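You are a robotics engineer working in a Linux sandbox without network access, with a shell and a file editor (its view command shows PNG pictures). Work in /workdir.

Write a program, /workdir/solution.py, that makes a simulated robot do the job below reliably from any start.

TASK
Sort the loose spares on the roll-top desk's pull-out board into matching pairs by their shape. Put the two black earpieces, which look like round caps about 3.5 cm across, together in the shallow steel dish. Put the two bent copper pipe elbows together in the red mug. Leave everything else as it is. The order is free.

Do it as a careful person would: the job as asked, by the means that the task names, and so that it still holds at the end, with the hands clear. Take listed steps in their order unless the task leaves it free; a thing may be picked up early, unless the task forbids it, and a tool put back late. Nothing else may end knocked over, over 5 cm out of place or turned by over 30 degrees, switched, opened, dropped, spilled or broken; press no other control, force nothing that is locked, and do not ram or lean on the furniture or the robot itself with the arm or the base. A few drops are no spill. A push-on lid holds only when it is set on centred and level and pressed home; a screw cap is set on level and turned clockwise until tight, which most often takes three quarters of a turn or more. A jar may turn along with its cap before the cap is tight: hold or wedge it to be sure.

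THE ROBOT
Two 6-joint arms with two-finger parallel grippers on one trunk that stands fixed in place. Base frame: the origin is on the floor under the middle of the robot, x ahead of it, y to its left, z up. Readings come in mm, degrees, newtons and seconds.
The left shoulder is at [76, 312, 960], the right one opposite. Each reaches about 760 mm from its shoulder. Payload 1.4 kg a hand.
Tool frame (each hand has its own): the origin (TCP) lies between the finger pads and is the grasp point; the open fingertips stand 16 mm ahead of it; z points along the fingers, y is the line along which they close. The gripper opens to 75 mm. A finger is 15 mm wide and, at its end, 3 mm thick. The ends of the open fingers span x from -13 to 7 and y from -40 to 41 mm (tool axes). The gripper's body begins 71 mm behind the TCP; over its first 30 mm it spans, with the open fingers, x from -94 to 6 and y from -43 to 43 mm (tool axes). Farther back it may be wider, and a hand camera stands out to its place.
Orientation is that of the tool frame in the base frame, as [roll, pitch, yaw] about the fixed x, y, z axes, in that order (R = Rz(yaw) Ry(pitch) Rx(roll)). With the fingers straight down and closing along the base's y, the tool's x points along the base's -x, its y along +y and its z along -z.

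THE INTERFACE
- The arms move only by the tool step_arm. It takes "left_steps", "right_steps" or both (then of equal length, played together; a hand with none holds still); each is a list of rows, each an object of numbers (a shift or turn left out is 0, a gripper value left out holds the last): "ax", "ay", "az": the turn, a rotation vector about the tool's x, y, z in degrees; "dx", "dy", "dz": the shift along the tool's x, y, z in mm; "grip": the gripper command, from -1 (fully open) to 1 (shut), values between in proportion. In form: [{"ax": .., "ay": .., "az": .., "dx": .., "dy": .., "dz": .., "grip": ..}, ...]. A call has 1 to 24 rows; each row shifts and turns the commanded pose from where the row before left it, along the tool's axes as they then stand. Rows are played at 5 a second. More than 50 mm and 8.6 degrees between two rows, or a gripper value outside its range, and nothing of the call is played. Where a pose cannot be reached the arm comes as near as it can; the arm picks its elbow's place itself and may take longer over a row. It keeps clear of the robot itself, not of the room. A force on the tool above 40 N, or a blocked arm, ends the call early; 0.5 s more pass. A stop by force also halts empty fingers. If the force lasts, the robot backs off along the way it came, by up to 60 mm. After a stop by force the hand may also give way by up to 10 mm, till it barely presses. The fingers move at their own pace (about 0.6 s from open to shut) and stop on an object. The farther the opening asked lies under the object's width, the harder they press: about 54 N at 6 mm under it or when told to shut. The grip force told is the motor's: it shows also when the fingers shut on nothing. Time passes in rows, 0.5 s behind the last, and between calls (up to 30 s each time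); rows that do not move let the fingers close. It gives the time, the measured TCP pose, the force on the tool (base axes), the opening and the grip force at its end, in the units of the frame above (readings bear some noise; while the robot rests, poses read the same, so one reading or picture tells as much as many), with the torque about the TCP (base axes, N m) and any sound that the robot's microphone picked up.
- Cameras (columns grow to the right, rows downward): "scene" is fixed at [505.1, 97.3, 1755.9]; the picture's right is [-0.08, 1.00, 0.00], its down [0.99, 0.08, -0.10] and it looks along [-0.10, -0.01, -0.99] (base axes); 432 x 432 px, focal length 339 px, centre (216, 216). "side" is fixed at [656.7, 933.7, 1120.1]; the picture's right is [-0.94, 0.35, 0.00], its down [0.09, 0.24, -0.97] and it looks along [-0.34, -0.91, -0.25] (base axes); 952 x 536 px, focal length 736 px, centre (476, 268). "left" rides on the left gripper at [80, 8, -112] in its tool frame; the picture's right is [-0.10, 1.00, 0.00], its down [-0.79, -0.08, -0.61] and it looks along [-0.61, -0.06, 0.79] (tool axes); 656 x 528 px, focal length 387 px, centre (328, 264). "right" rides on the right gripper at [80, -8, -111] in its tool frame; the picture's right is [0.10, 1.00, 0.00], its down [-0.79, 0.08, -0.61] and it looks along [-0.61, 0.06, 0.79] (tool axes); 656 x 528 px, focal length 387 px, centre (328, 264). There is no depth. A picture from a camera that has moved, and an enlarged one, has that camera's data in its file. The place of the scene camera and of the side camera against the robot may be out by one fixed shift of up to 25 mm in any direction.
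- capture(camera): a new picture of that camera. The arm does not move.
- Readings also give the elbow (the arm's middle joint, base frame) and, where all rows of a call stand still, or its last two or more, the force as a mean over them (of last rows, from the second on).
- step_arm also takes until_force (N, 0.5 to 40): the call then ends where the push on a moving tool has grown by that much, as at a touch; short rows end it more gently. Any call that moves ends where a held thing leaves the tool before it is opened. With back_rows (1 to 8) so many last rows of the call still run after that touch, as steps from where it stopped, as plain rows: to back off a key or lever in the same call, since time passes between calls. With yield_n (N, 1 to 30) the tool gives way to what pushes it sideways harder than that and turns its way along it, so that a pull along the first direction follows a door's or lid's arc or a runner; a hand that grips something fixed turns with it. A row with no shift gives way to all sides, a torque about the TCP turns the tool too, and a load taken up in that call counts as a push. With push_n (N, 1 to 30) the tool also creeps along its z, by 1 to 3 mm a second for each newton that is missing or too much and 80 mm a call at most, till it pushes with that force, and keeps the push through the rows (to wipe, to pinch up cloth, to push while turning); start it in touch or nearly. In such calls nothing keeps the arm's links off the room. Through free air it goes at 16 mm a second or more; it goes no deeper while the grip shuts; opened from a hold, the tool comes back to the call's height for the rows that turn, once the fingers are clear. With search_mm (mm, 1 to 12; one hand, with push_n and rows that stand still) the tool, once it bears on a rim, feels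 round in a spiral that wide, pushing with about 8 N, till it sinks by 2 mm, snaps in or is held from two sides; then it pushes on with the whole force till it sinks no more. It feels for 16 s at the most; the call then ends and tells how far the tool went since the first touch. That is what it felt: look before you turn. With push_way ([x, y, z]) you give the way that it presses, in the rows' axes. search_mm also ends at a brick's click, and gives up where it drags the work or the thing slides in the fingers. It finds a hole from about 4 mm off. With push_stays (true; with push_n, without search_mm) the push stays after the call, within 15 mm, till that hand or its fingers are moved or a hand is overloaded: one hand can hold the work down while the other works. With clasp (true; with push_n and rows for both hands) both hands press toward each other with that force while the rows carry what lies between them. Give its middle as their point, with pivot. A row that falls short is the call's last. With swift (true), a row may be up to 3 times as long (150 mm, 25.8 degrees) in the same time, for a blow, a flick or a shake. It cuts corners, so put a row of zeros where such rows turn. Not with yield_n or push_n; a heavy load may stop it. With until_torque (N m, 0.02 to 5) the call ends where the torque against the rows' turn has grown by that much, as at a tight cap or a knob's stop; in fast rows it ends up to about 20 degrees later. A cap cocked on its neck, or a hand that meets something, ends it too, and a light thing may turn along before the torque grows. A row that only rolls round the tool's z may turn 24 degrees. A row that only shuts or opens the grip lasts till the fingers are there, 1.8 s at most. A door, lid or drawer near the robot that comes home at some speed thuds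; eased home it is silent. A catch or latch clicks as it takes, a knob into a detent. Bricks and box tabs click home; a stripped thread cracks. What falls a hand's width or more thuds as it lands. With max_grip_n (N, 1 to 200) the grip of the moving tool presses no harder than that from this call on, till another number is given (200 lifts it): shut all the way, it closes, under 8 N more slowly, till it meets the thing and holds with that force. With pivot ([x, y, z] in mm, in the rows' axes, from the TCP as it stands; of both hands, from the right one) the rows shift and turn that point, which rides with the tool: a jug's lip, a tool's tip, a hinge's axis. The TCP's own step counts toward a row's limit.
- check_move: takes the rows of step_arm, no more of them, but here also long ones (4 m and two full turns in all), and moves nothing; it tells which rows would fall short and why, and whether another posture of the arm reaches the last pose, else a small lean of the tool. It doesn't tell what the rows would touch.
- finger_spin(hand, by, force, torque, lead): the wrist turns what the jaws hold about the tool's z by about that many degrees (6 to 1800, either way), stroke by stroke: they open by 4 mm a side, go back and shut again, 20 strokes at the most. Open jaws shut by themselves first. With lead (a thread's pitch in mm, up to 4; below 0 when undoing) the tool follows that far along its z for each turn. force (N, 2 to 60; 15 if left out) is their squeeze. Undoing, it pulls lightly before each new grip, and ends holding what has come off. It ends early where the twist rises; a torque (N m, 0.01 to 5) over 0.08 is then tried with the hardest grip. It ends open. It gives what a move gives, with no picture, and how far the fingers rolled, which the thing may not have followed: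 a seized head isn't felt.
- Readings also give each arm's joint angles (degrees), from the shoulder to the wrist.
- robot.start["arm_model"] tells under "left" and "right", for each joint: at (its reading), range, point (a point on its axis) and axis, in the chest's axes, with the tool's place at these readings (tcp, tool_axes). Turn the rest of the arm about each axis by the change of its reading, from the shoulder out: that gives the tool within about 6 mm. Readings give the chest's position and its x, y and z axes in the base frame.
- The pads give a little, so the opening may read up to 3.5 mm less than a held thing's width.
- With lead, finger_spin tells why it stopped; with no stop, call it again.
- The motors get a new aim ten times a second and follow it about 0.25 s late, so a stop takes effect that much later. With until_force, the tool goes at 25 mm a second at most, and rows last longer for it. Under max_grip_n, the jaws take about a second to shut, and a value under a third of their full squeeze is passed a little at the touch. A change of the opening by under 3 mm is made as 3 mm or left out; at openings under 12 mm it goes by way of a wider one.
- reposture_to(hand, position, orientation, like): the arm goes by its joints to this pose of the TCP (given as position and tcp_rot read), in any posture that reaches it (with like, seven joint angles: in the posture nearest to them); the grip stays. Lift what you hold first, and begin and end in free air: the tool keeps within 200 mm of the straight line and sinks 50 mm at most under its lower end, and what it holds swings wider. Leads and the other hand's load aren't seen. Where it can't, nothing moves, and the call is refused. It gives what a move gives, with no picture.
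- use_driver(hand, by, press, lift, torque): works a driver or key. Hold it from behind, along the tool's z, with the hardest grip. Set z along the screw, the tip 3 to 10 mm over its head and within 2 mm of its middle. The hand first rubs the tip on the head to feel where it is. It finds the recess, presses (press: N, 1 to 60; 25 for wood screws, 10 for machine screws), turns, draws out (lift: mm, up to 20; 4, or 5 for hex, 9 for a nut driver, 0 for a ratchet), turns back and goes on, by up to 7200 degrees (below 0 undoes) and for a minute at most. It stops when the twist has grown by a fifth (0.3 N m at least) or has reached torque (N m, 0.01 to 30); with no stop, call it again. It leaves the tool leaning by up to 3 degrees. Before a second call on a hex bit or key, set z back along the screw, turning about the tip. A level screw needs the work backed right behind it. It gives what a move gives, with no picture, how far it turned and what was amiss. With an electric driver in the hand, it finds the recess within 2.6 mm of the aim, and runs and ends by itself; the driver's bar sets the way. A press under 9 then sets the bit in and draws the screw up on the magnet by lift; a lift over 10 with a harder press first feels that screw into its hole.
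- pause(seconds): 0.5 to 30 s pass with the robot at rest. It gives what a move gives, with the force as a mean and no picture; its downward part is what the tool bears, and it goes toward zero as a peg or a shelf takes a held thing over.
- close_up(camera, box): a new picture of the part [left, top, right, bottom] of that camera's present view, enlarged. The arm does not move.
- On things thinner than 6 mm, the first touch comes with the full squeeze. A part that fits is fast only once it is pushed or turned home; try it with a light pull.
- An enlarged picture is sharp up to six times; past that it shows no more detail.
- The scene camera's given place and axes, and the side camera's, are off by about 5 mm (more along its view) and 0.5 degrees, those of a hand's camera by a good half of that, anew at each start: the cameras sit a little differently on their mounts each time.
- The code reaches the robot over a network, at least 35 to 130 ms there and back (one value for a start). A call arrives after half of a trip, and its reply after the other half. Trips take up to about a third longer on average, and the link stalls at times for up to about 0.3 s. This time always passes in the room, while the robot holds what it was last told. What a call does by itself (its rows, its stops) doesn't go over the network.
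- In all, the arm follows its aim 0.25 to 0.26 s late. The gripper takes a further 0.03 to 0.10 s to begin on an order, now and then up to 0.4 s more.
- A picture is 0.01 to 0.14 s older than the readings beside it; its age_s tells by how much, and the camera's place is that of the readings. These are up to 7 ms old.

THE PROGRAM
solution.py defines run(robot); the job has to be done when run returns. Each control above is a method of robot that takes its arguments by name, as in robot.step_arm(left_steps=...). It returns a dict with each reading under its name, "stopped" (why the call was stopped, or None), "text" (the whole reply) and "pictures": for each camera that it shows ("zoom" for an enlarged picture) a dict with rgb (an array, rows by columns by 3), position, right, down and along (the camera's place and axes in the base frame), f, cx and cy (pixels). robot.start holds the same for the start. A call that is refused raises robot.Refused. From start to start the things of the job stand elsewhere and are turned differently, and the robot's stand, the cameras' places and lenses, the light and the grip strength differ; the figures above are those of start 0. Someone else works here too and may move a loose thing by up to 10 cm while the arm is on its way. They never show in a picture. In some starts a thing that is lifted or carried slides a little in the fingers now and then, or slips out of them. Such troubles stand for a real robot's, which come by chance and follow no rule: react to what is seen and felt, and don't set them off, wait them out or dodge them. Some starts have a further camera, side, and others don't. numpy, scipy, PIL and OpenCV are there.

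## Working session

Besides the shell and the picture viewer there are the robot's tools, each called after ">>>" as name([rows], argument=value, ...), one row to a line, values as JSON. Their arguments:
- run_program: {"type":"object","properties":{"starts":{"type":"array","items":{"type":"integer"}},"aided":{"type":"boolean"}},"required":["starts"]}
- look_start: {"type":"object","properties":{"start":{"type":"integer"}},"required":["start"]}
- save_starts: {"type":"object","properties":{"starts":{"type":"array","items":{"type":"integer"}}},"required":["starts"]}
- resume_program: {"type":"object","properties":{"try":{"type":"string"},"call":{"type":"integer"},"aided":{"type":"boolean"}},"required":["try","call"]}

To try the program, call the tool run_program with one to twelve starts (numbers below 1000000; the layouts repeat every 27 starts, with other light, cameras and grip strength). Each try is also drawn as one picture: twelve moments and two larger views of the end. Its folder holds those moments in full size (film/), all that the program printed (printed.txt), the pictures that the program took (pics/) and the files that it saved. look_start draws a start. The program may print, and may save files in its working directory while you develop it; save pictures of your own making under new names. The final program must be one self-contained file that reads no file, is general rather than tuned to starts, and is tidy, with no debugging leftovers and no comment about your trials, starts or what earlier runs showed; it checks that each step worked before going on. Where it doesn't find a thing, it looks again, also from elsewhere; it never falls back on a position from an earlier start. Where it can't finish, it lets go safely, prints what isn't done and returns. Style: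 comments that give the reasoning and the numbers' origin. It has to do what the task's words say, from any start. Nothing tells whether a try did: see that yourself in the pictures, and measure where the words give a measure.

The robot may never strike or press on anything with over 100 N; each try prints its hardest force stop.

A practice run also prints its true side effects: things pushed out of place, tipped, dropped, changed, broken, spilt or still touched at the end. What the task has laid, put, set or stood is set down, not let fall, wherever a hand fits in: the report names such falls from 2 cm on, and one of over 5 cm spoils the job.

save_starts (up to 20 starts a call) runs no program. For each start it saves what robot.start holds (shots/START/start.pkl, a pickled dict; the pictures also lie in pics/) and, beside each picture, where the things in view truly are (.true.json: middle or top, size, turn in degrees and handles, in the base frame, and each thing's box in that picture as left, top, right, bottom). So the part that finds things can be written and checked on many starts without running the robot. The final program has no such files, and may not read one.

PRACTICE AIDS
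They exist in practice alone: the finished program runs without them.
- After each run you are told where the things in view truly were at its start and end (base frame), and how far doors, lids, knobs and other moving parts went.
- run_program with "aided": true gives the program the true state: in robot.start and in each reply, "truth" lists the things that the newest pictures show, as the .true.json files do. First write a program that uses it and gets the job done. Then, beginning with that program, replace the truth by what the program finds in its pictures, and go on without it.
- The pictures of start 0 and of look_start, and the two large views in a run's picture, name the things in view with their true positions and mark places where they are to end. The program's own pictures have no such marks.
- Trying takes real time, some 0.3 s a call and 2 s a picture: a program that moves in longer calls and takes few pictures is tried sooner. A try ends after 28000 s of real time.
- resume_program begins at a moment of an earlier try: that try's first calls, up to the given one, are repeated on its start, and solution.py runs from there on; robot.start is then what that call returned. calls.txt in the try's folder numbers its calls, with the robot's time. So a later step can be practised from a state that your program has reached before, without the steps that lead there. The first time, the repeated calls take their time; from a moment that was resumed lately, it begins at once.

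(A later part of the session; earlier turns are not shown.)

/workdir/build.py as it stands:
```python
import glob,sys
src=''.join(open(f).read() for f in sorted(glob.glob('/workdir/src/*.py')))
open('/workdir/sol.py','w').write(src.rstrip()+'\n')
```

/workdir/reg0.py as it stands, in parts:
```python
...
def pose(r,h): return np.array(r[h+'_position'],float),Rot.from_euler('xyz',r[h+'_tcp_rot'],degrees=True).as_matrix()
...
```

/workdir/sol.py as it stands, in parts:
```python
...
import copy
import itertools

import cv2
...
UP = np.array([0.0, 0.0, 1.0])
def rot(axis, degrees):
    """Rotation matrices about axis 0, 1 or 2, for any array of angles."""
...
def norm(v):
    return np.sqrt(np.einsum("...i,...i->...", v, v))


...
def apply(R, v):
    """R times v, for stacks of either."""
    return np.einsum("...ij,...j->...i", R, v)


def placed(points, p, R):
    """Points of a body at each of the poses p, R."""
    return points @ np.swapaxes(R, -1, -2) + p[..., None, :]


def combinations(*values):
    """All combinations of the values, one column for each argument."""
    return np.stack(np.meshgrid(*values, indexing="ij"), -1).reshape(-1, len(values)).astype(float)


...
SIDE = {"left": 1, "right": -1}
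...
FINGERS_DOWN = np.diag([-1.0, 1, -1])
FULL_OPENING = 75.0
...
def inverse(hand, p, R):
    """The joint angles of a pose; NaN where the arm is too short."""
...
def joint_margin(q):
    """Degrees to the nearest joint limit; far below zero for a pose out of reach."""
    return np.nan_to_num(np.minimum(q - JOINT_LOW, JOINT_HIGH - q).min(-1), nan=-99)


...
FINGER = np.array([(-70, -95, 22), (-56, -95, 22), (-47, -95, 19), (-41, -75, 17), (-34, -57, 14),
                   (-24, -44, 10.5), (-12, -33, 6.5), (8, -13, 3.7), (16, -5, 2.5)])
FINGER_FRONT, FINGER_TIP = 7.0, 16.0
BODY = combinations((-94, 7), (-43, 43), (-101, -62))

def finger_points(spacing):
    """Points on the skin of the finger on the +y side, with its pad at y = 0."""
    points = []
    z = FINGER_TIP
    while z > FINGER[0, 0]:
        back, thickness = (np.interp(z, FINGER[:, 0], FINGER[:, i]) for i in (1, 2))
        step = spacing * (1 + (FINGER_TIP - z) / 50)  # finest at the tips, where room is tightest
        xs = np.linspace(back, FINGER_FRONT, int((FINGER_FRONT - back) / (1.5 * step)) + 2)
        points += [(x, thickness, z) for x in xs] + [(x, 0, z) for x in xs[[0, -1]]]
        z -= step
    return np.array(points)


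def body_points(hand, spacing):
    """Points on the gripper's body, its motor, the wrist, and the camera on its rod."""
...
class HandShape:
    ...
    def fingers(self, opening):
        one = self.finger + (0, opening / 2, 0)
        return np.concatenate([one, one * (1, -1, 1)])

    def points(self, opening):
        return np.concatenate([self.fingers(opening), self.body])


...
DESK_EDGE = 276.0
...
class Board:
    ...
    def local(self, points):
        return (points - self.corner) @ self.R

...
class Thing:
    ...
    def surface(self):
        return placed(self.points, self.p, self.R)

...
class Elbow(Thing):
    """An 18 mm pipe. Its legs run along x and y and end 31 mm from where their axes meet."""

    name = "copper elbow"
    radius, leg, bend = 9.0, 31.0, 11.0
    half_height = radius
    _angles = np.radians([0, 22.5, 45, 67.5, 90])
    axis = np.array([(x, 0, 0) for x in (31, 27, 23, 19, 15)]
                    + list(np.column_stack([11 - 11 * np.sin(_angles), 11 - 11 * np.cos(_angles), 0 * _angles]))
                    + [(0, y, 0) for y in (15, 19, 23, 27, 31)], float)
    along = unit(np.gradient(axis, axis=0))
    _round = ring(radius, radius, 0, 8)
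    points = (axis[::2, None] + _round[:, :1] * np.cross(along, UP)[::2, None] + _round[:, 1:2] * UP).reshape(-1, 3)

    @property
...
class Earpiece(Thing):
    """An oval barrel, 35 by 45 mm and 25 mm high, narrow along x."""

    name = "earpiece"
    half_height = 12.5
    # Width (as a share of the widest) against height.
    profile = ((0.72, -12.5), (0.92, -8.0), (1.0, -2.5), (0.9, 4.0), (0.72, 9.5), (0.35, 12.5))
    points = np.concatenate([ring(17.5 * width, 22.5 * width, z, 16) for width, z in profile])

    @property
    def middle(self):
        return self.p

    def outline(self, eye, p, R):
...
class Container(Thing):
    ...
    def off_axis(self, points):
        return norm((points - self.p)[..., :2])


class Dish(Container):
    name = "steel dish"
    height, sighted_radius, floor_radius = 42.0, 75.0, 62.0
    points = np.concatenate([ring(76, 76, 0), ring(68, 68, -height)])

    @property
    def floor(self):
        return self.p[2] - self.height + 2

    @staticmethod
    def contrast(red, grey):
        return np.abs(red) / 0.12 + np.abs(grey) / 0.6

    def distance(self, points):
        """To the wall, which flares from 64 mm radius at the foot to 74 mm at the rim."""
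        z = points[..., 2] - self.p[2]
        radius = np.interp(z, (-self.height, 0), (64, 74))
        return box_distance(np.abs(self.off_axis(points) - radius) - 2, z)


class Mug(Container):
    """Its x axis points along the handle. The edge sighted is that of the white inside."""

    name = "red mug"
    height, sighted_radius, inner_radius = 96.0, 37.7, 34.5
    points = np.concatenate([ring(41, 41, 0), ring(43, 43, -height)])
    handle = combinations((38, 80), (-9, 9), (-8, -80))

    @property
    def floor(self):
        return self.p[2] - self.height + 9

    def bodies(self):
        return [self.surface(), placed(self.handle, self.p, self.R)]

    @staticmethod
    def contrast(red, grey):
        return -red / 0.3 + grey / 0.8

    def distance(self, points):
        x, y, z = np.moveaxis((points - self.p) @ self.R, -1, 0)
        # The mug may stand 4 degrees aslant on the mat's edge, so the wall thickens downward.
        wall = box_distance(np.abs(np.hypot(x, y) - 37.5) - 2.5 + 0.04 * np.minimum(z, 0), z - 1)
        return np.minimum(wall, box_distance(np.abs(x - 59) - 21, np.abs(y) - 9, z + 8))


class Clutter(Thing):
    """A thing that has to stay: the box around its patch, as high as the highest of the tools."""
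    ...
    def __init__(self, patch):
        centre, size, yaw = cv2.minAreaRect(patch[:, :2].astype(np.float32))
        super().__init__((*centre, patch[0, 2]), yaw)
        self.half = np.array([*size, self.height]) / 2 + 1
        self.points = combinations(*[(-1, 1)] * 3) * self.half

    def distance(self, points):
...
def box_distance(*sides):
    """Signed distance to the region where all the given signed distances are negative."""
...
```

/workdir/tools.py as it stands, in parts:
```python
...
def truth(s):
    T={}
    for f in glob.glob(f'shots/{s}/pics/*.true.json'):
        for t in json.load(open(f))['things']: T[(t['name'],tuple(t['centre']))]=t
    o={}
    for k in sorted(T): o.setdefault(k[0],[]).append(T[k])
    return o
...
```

```bash
cd /workdir && python3 - <<'E'
s=open('src/a_head.py').read()
s=s.replace('''import itertools
''','''from types import SimpleNamespace
''')
s=s.rstrip()+'''


def search(cost, low, high):
    """The x of least cost in a box: random samples, then ever closer ones around the best."""
    random = np.random.default_rng(0)
    low, high = np.array(low, float), np.array(high, float)
    x = random.uniform(low, high, (24000, len(low)))
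    costs = cost(x)
    for spread in (0.12, 0.08, 0.06, 0.04, 0.025, 0.015):
        best = np.argsort(costs)[:24]
        new = x[random.choice(best, 700)] + spread * (high - low) * random.normal(size=(700, len(low)))
        new = np.clip(new, low, high)
        x, costs = np.concatenate([x[best], new]), np.concatenate([costs[best], cost(new)])
    return x[np.argmin(costs)], float(costs.min())


def short_of(value, wanted, scale):
    """The cost of a value under the wanted one: 1 for a shortfall of scale, and growing by the square."""
    return (np.maximum(wanted - value, 0) / scale) ** 2


'''
open('src/a_head.py','w').write(s)
s=open('src/b_arm.py').read()
s=s.replace("""(-24, -44, 10.5), (-12, -33, 6.5), (8, -13, 3.7), (16, -5, 2.5)])""","""(-24, -44, 11.4), (-12, -33, 6.8), (8, -13, 3.3), (16, -4, 1.6)])""")
s=s.replace("(-101, -62))","(-101, -66))")
s=s.replace('''    return np.array(points)


def body_points''','''    points = np.array(points)
    points[:, 0] = np.minimum(points[:, 0], 4 + 0.7 * (FINGER_TIP - points[:, 2]))  # the corner is rounded
    return points


def pad_margin(point):
    """How far a point of the tool frame lies inside the outline of the pads."""
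    x, _, z = np.moveaxis(point, -1, 0)
    return np.minimum(np.minimum(FINGER_FRONT - x, FINGER_TIP - z), (x - z + 21) / np.sqrt(2))


def body_points''')
s=s.replace('''        one = self.finger + (0, opening / 2, 0)
        return np.concatenate([one, one * (1, -1, 1)])

    def points(self, opening):
        return np.concatenate([self.fingers(opening), self.body])
''','''        """The points of both fingers, for one opening or for an array of them."""
        one = self.finger + np.multiply.outer(opening, [(0, 0.5, 0)])
        return np.concatenate([one, one * (1, -1, 1)], -2)
''')
open('src/b_arm.py','w').write(s)
s=open('src/e_things.py').read()
s=s.replace('''    half_height = radius
''','''    half_height, span = radius, 33.0
    # Ways to hold it: point, direction of closing, width, cost. Across either leg, or across the bend.
    holds = np.array([(22, 0, 0, 90, 18, 0), (0, 22, 0, 0, 18, 0), (6.5, 6.5, 0, 45, 27, 2)])
    tolerated_tilt = 10.0  # of the closing line; the lower finger then still gets under the pipe's middle
''')
s=s.replace('''    half_height = 12.5
''','''    half_height, span = 12.5, 23.0
    # An oval held at its ends tends to twist out, so that way costs more.
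    holds = np.array([(0, 0, -2, 0, 35, 0), (0, 0, -2, 90, 45, 4)])
    tolerated_tilt = 16.0
''')
s=s.replace("height, sighted_radius, floor_radius = 42.0, 75.0, 62.0","height, span, sighted_radius, floor_radius = 42.0, 77.0, 75.0, 62.0")
s=s.replace("height, sighted_radius, inner_radius = 96.0, 37.7, 34.5","height, span, sighted_radius, inner_radius = 96.0, 81.0, 37.7, 34.5")
s=s.replace('''        self.points = combinations(*[(-1, 1)] * 3) * self.half
''','''        self.points, self.span = combinations(*[(-1, 1)] * 3) * self.half, norm(self.half)
''')
open('src/e_things.py','w').write(s)
E
cat > src/h_plan.py <<'E'
# ---------------------------------------------------------------- planning
# Every flaw of a pose has a cost, 1 being about "just noticeable". Costs add up.

TOO_COSTLY = 30.0
OUT_OF_QUESTION = 1e4
FLOOR_GAP = 1.5  # left under the fingertips: about the error of the corrected readings
SHAPES = {hand: HandShape(hand, 5.0) for hand in SIDE}


class Scene:
    """The things on the board, and how much room they and the desk leave."""

    def __init__(self, board, dish, mug, elbows, earpieces, clutter):
        self.board, self.dish, self.mug = board, dish, mug
        self.spares, self.clutter = elbows + earpieces, clutter

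    def things(self):
        return [thing for thing in (self.dish, self.mug, *self.spares, *self.clutter) if thing]

    def container_of(self, spare):
        return self.mug if isinstance(spare, Elbow) else self.dish

    def desk_distance(self, points):
        """To the desk behind the board; its sizes were measured in pictures from above and the side."""
        x, y, z = np.moveaxis(self.board.local(points), -1, 0)
        top = box_distance(DESK_EDGE + 10 - x, z - 35) - 10       # 45 mm above the board, edge rounded
        side_wall = box_distance(DESK_EDGE + 19 - x, y - 22)       # of the roll top, on the right
        things_on_top = np.minimum(box_distance(DESK_EDGE + 34 - x, z - 65), box_distance(DESK_EDGE + 49 - x, z - 85))
        return np.minimum(np.minimum(top, side_wall), np.minimum(things_on_top, DESK_EDGE + 124 - x))

    def crowding(self, points, wanted, skip=None):
        """The cost of having less than wanted mm around each set of points."""
        cost = short_of(self.desk_distance(points).min(-1), wanted, 1.5)
        for thing in self.things():
            if thing is not skip:
                # Brushing a loose thing does less harm than leaning on a container or the desk.
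                firm = isinstance(thing, Container)
                cost += short_of(room(thing, points, wanted), wanted - 2 * (not firm), 1.5 if firm else 2.5)
        return cost


def room(thing, points, enough):
    """The least distance from each set of points to the thing, where it is less than enough."""
    top = thing.surface()[:, 2].max()
    near = (points[..., 2] < top + enough) & (norm(points[..., :2] - thing.p[:2]) < thing.span + enough)
    distance = np.full(near.shape, float(enough))
    distance[near] = thing.distance(points[near])
    return distance.min(-1)


def orientation(yaw, tilt, lean):
    """Fingers down, leant about the closing line, that line tilted, and all turned about the vertical."""
    return rot(2, yaw) @ rot(0, tilt) @ rot(1, lean) @ FINGERS_DOWN


def way_out(R, share, rise):
    """A straight way up by rise mm, between the vertical (share 0) and back along the fingers (1)."""
    way = UP * (1 - share[..., None]) - R[..., 2] * share[..., None]
    return way * (rise / np.maximum(way[..., 2], 0.5))[..., None]


def strain(hand, p, R):
    """The cost of a pose near the joints' limits, where no room is left for corrections."""
    margin = joint_margin(inverse(hand, p, R))
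    return np.where(margin > 2, short_of(margin, 8, 4), OUT_OF_QUESTION)


def best_of(candidates, crowding, low, high):
    """Searches candidates(x), which have a first cost; only the promising ones get their crowding added."""
    def cost(x):
        first = candidates(x).cost
        # The noise lets some dearer poses through, in case the cheap ones are all blocked.
        promising = np.argsort(first * np.random.default_rng(1).uniform(0.2, 1, len(x)))[:1000 if len(x) > 1000 else 300]
        promising = promising[first[promising] < 10 * TOO_COSTLY]
        total = first + OUT_OF_QUESTION
        if len(promising):
            total[promising] = first[promising] + crowding(candidates(x[promising]))
        return total

    x, total = search(cost, low, high)
    best = SimpleNamespace(**{name: value[0] for name, value in vars(candidates(x[None])).items()})
    best.cost = total
    return best


def plan_grasp(scene, hand, thing):
    """The pose p, R to take the thing at, the opening before, and the way from there to the hover pose."""
    shape, floor = SHAPES[hand], thing.p[2] - thing.half_height
    tips = HandShape(hand, 5.0)
    tips.finger = tips.finger[tips.finger[:, 2] > 0]

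    def candidates(x):
        which, flip, askew, tilt, lean, slide, depth, share, spare = x.T
        hold = thing.holds[which.astype(int)]
        R = orientation(thing.yaw + hold[:, 3] - 90 + 180 * (flip > 0) + askew, tilt, lean)
        point, width = thing.p + hold[:, :3] @ thing.R.T, hold[:, 4]
        opening = np.minimum(width + spare, FULL_OPENING)
        # The pads go as deep as the floor lets them. The soft arm allows the open fingers to brush it.
        p = point - apply(R, np.column_stack([slide, 0 * slide, depth]))
        lowest = np.einsum("npi,ni->np", tips.fingers(width + spare / 3), R[:, 2]).min(1) + p[:, 2]
        p += UP * np.maximum(floor + FLOOR_GAP - lowest, 0)[:, None] / np.cos(np.radians(tilt))[:, None] ** 2
        p += R[..., 1] * ((point - p) * R[..., 1]).sum(1, keepdims=True)
        margin = pad_margin(apply(np.swapaxes(R, 1, 2), point - p))
        away = way_out(R, share, 2 * thing.half_height + 22)
        cost = (hold[:, 5] + (askew / 14) ** 2 + (tilt / thing.tolerated_tilt) ** 2 + (lean / 45) ** 2
                + short_of(margin, 7.5, 2) + short_of(spare, 22, 8) + strain(hand, p, R) + strain(hand, p + away, R) / 2)
        return SimpleNamespace(p=p, R=R, away=away, opening=opening, width=width, askew=askew, cost=cost, margin=margin, x=x)

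    def crowding(c):
        fingers, body = placed(shape.fingers(c.opening), c.p, c.R), placed(shape.body, c.p, c.R)
        way = c.away[:, None]
        both = np.concatenate([fingers, body], 1)
        return (scene.crowding(np.concatenate([both, both + way / 2, both + way], 1), 6, skip=thing)
                + short_of(room(thing, np.concatenate([fingers + way * t for t in (0, 0.12, 0.25, 0.4)], 1), 5), 5, 2)
                + short_of(body[..., 2].min(1) - scene.board.mat_z, 8, 2))

    return best_of(candidates, crowding, (0, -1, -35, -35, -65, -8, 0, 0, 8),
                   (len(thing.holds) - 0.01, 1, 35, 35, 65, 2, 11, 1, 24))


def carried(thing, p, R):
    """A copy of the thing whose pose is given in the frame of the tool at p, R."""
    load = copy.copy(thing)
    load.p, load.R = (thing.p - p) @ R, R.T @ thing.R
    return load


def plan_drop(scene, hand, load, width):
    """The pose in which an elbow is let go: as deep in the mug as the wedge-shaped fingers go."""
    shape, mug, opening = SHAPES[hand], scene.mug, width + 12

    def candidates(x):
        yaw, tilt, lean, dx, dy, depth, share = x.T
        R = orientation(yaw, tilt, lean)
        p = mug.p + np.column_stack([dx, dy, -depth]) - R @ load.middle
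        away = way_out(R, share, np.maximum(depth, 0) + 42)
        # With the closing line tilted, the elbow would stay lying on the lower finger.
        cost = ((tilt / 18) ** 2 + (lean / 60) ** 2 + (dx ** 2 + dy ** 2) / 12 ** 2 + short_of(depth, 40, 20)
                + short_of(depth, 0, 8) + strain(hand, p, R) + strain(hand, p + away, R) / 2)
        return SimpleNamespace(p=p, R=R, away=away, opening=opening + 0 * yaw, cost=cost, x=x)

    def crowding(c):
        own = placed(np.concatenate([shape.fingers(opening), shape.body]), c.p, c.R)
        held, way = placed(load.surface(), c.p, c.R), c.away[:, None]
        points = [own + way * t for t in (0, 0.3, 1)] + [held + way * t for t in (0, 0.2, 0.4, 0.6)]
        return scene.crowding(np.concatenate(points, 1), 6) + short_of(own[..., 2].min(1) - scene.board.mat_z, 8, 2)

    return best_of(candidates, crowding, (-180, -35, -70, -14, -14, -20, 0), (180, 35, 70, 14, 14, 45, 1))


def plan_set_down(scene, hand, load, width, centre, reach, spot_cost):
    """The pose in which the load stands on the floor, near upright, within reach mm of the centre."""
    shape, opening = SHAPES[hand], width + 12
    skin = np.concatenate([load.surface(), shape.fingers(opening)])

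    def candidates(x):
        yaw, tip_x, tip_y, dx, dy, share = x.T
        R = rot(2, yaw) @ rot(0, tip_x) @ rot(1, tip_y) @ load.R.T
        spot = centre + np.column_stack([dx, dy, 0 * dx])
        p = spot - R @ load.middle
        p[:, 2] = centre[2] + FLOOR_GAP - (R[:, 2] @ skin.T).min(1)
        fall = p[:, 2] + (R[:, 2] @ load.surface().T).min(1) - centre[2]
        away = way_out(R, share, Dish.height + 12)
        cost = ((tip_x ** 2 + tip_y ** 2) / 16 ** 2 + (fall / 7) ** 2 + spot_cost(spot)
                + strain(hand, p, R) + strain(hand, p + away, R) / 2)
        return SimpleNamespace(p=p, R=R, away=away, opening=opening + 0 * yaw, cost=cost, x=x)

    def crowding(c):
        body, way = placed(shape.body, c.p, c.R), c.away[:, None]
        points = np.concatenate([placed(skin, c.p, c.R), body], 1)
        return (scene.crowding(np.concatenate([points + way * t for t in (0, 0.35, 0.7, 1)], 1), 8)
                + short_of(body[..., 2].min(1) - scene.board.mat_z, 8, 2))

    return best_of(candidates, crowding, (-180, -40, -40, -reach[0], -reach[1], 0), (180, 40, 40, *reach, 1))


def plan_release(scene, hand, load, width):
    if isinstance(load, Elbow):
        return plan_drop(scene, hand, load, width)
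    dish = scene.dish
    # A ring 28 mm from the middle leaves room for the second earpiece and keeps both off the wall.
    return plan_set_down(scene, hand, load, width, np.array([*dish.p[:2], dish.floor]), (36, 36),
                         lambda spot: ((dish.off_axis(spot) - 28) / 8) ** 2)
E
cat > plan0.py <<'E'
from tools import *
from sol import *
import sys,time
np.set_printoptions(precision=0)
class TB(Board):
    def __init__(s,D):
        s.corner=np.array([D[0]-123,D[1]-219,735.]);s.R=np.eye(3);s.width=455;s.z=735;s.mat_z=738;s.mat=np.array([D[0]+45,D[1]+23,738.])
def scene_of(s):
    T=truth(s);D=np.array(T['steel parts dish'][0]['centre']);b=TB(D)
    d=Dish((D[0],D[1],780));m=T['mug'][0];c=np.array(m['centre'])-19*rot(2,m['yaw'])[:,0]+[-1,-3,0]
    g=Mug((c[0],c[1],831),m['yaw'])
    el=[Elbow(np.array(t['centre'])-rot(2,t['yaw']+90)@[10.5,10.5,0],t['yaw']+90) for t in T['copper elbow']]
    el.sort(key=lambda e:e.p[1])
    ea=[Earpiece((D[0]+x,D[1]+y,750.5),30) for x,y in((110,95),(121,138))]
    cl=[Clutter(placed(combinations((-a,a),(-w,w),(0,)),np.array([D[0]+x,D[1]+y,744]),rot(2,yaw))) for x,y,a,w,yaw in((138,28,11,45,0),(35,135,25,13,-25),(113,224,60,14,-50))]
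    return Scene(b,d,g,el,ea,cl)
if __name__=='__main__':
  for s in map(int,sys.argv[1:]):
    sc=scene_of(s);print('start',s,sc.dish.p[:2]-[525,32])
    for t in list(sc.spares):
        for h in(('left','right') if isinstance(t,Elbow) or sc.dish.p[1]<0 else('left',)):
            t0=time.time();g=plan_grasp(sc,h,t)
            if g.cost>1000: continue
            keep=sc.spares;sc.spares=[x for x in keep if x is not t]
            r=plan_release(sc,h,carried(t,g.p,g.R),g.width);sc.spares=keep
            print(' ',t.name[:3],t.p[:2],h[0],'G %.1f'%g.cost,'hold',int(g.x[0]),g.x[2:5],'m %.1f'%g.margin,'sp %.0f'%g.x[-1],'| R %.1f'%r.cost,r.x[1:6],'%.1fs'%(time.time()-t0))
E
python3 build.py; export OMP_NUM_THREADS=1; python3 plan0.py 0 1 26 9 3
```

```text
start 0 [0. 1.]
  cop [ 642. -149.] r G 1.4 hold 0 [-12.   3.  32.] m 6.8 sp 24 | R 0.4 [ -4. -26.  -2.  -1.  33.] 2.9s
  cop [524. 219.] l G 0.0 hold 0 [-0.  0. -0.] m 7.5 sp 22 | R 1.4 [ -9. -42.   0.   1.  24.] 2.5s
  cop [524. 219.] r G 7.9 hold 2 [  9.  11. -51.] m 4.5 sp 21 | R 1.5 [ -2. -25.   1.  -0.  17.] 2.6s
  ear [635. 128.] l G 0.8 hold 0 [ -4.   3. -31.] m 6.8 sp 23 | R 0.0 [-0.  0. 28.  2.  0.] 3.1s
  ear [646. 171.] l G 3.0 hold 0 [  1.   4. -48.] m 6.5 sp 13 | R 0.0 [-0.  0. 28.  0.  0.] 3.1s
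start 1 [-50.  50.]
  cop [579. -82.] l G 0.8 hold 1 [  3.   0. -34.] m 6.6 sp 24 | R 1.2 [-9.  0.  0.  1. 22.] 3.6s
  cop [579. -82.] r G 0.8 hold 1 [  3.   1. -30.] m 6.4 sp 22 | R 1.1 [-6.  4. -1.  1. 21.] 3.0s
  cop [490. 289.] l G 0.0 hold 0 [ 0.  0. -0.] m 7.5 sp 22 | R 1.4 [ -6. -46.   2.   0.  24.] 3.3s
  cop [490. 289.] r G 14.4 hold 0 [-22. -23. -52.] m 3.2 sp 20 | R 0.0 [ 1. -6. -1. -0. 37.] 2.5s
  ear [585. 177.] l G 0.4 hold 0 [ -3.   2. -23.] m 7.0 sp 21 | R 0.0 [-0.  0. 15. 24.  1.] 3.7s
  ear [596. 220.] l G 3.0 hold 0 [ -0.   6. -48.] m 6.4 sp 13 | R 0.0 [ -0.   0.  26. -10.   1.] 3.6s
start 26 [100.   1.]
  cop [ 761. -142.] r G 1.8 hold 1 [ -1.  -4. -51.] m 6.3 sp 24 | R 0.6 [-7. -1. -1. -2. 27.] 2.5s
  cop [618. 237.] l G 0.5 hold 0 [ -1.   0. -23.] m 6.6 sp 21 | R 2.7 [-11. -53.  -1.   1.  15.] 2.8s
  ear [735. 128.] l G 5.7 hold 0 [  3.  15. -54.] m 3.9 sp 23 | R 0.0 [ 0.  0. 23. 16.  1.] 3.4s
  ear [746. 171.] l G 8.3 hold 0 [  4.  17. -54.] m 3.4 sp 18 | R 0.0 [-0.  0.  8. 27.  1.] 3.3s
start 9 [ 50. 101.]
  cop [697. -38.] l G 6.7 hold 1 [-13.   8. -52.] m 4.5 sp 18 | R 1.2 [-15. -12.   1.   1.  27.] 3.0s
  cop [697. -38.] r G 3.4 hold 2 [  4.   0. -50.] m 6.9 sp 24 | R 1.9 [ -1. -21.  -1.   1.  14.] 3.0s
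  cop [547. 335.] l G 0.0 hold 1 [ 0. -0.  0.] m 7.5 sp 24 | R 1.4 [  8. -40.  -1.  -1.  24.] 3.0s
  ear [685. 228.] l G 2.2 hold 0 [ -1.   8. -40.] m 5.5 sp 21 | R 0.0 [-0. -0. 20. 20.  1.] 3.9s
  ear [696. 271.] l G 3.1 hold 0 [  1.   6. -49.] m 5.9 sp 15 | R 0.0 [-0.  0. 24. 15.  0.] 3.8s
start 3 [ 50. -50.]
  cop [ 620. -162.] l G 62.5 hold 0 [ 29.  35. -51.] m 1.7 sp 13 | R 1.2 [ -9. -40.  -1.   3.  27.] 3.3s
  cop [ 620. -162.] r G 0.5 hold 0 [ -3.  -0. -22.] m 6.5 sp 23 | R 1.7 [ 6.  3.  1. -1. 21.] 3.9s
  cop [529. 166.] l G 0.0 hold 1 [ 0. -0.  0.] m 7.5 sp 24 | R 2.1 [  6. -44.  -2.   0.  17.] 3.7s
  cop [529. 166.] r G 5.5 hold 0 [  3.  13. -48.] m 4.6 sp 22 | R 3.3 [ -7. -52.   1.   2.  15.] 2.9s
  ear [685.  77.] l G 2.6 hold 0 [ -4.   9. -47.] m 5.4 sp 24 | R 0.0 [ 0. -0. 24. 14.  0.] 3.6s
  ear [685.  77.] r G 28.9 hold 1 [ 15. -27. -56.] m -1.0 sp 15 | R 0.1 [  1.   3.  26. -15.   0.] 3.9s
  ear [696. 120.] l G 3.0 hold 0 [  1.   7. -49.] m 6.1 sp 14 | R 0.0 [  0.   0.  25. -12.   1.] 4.0s
```

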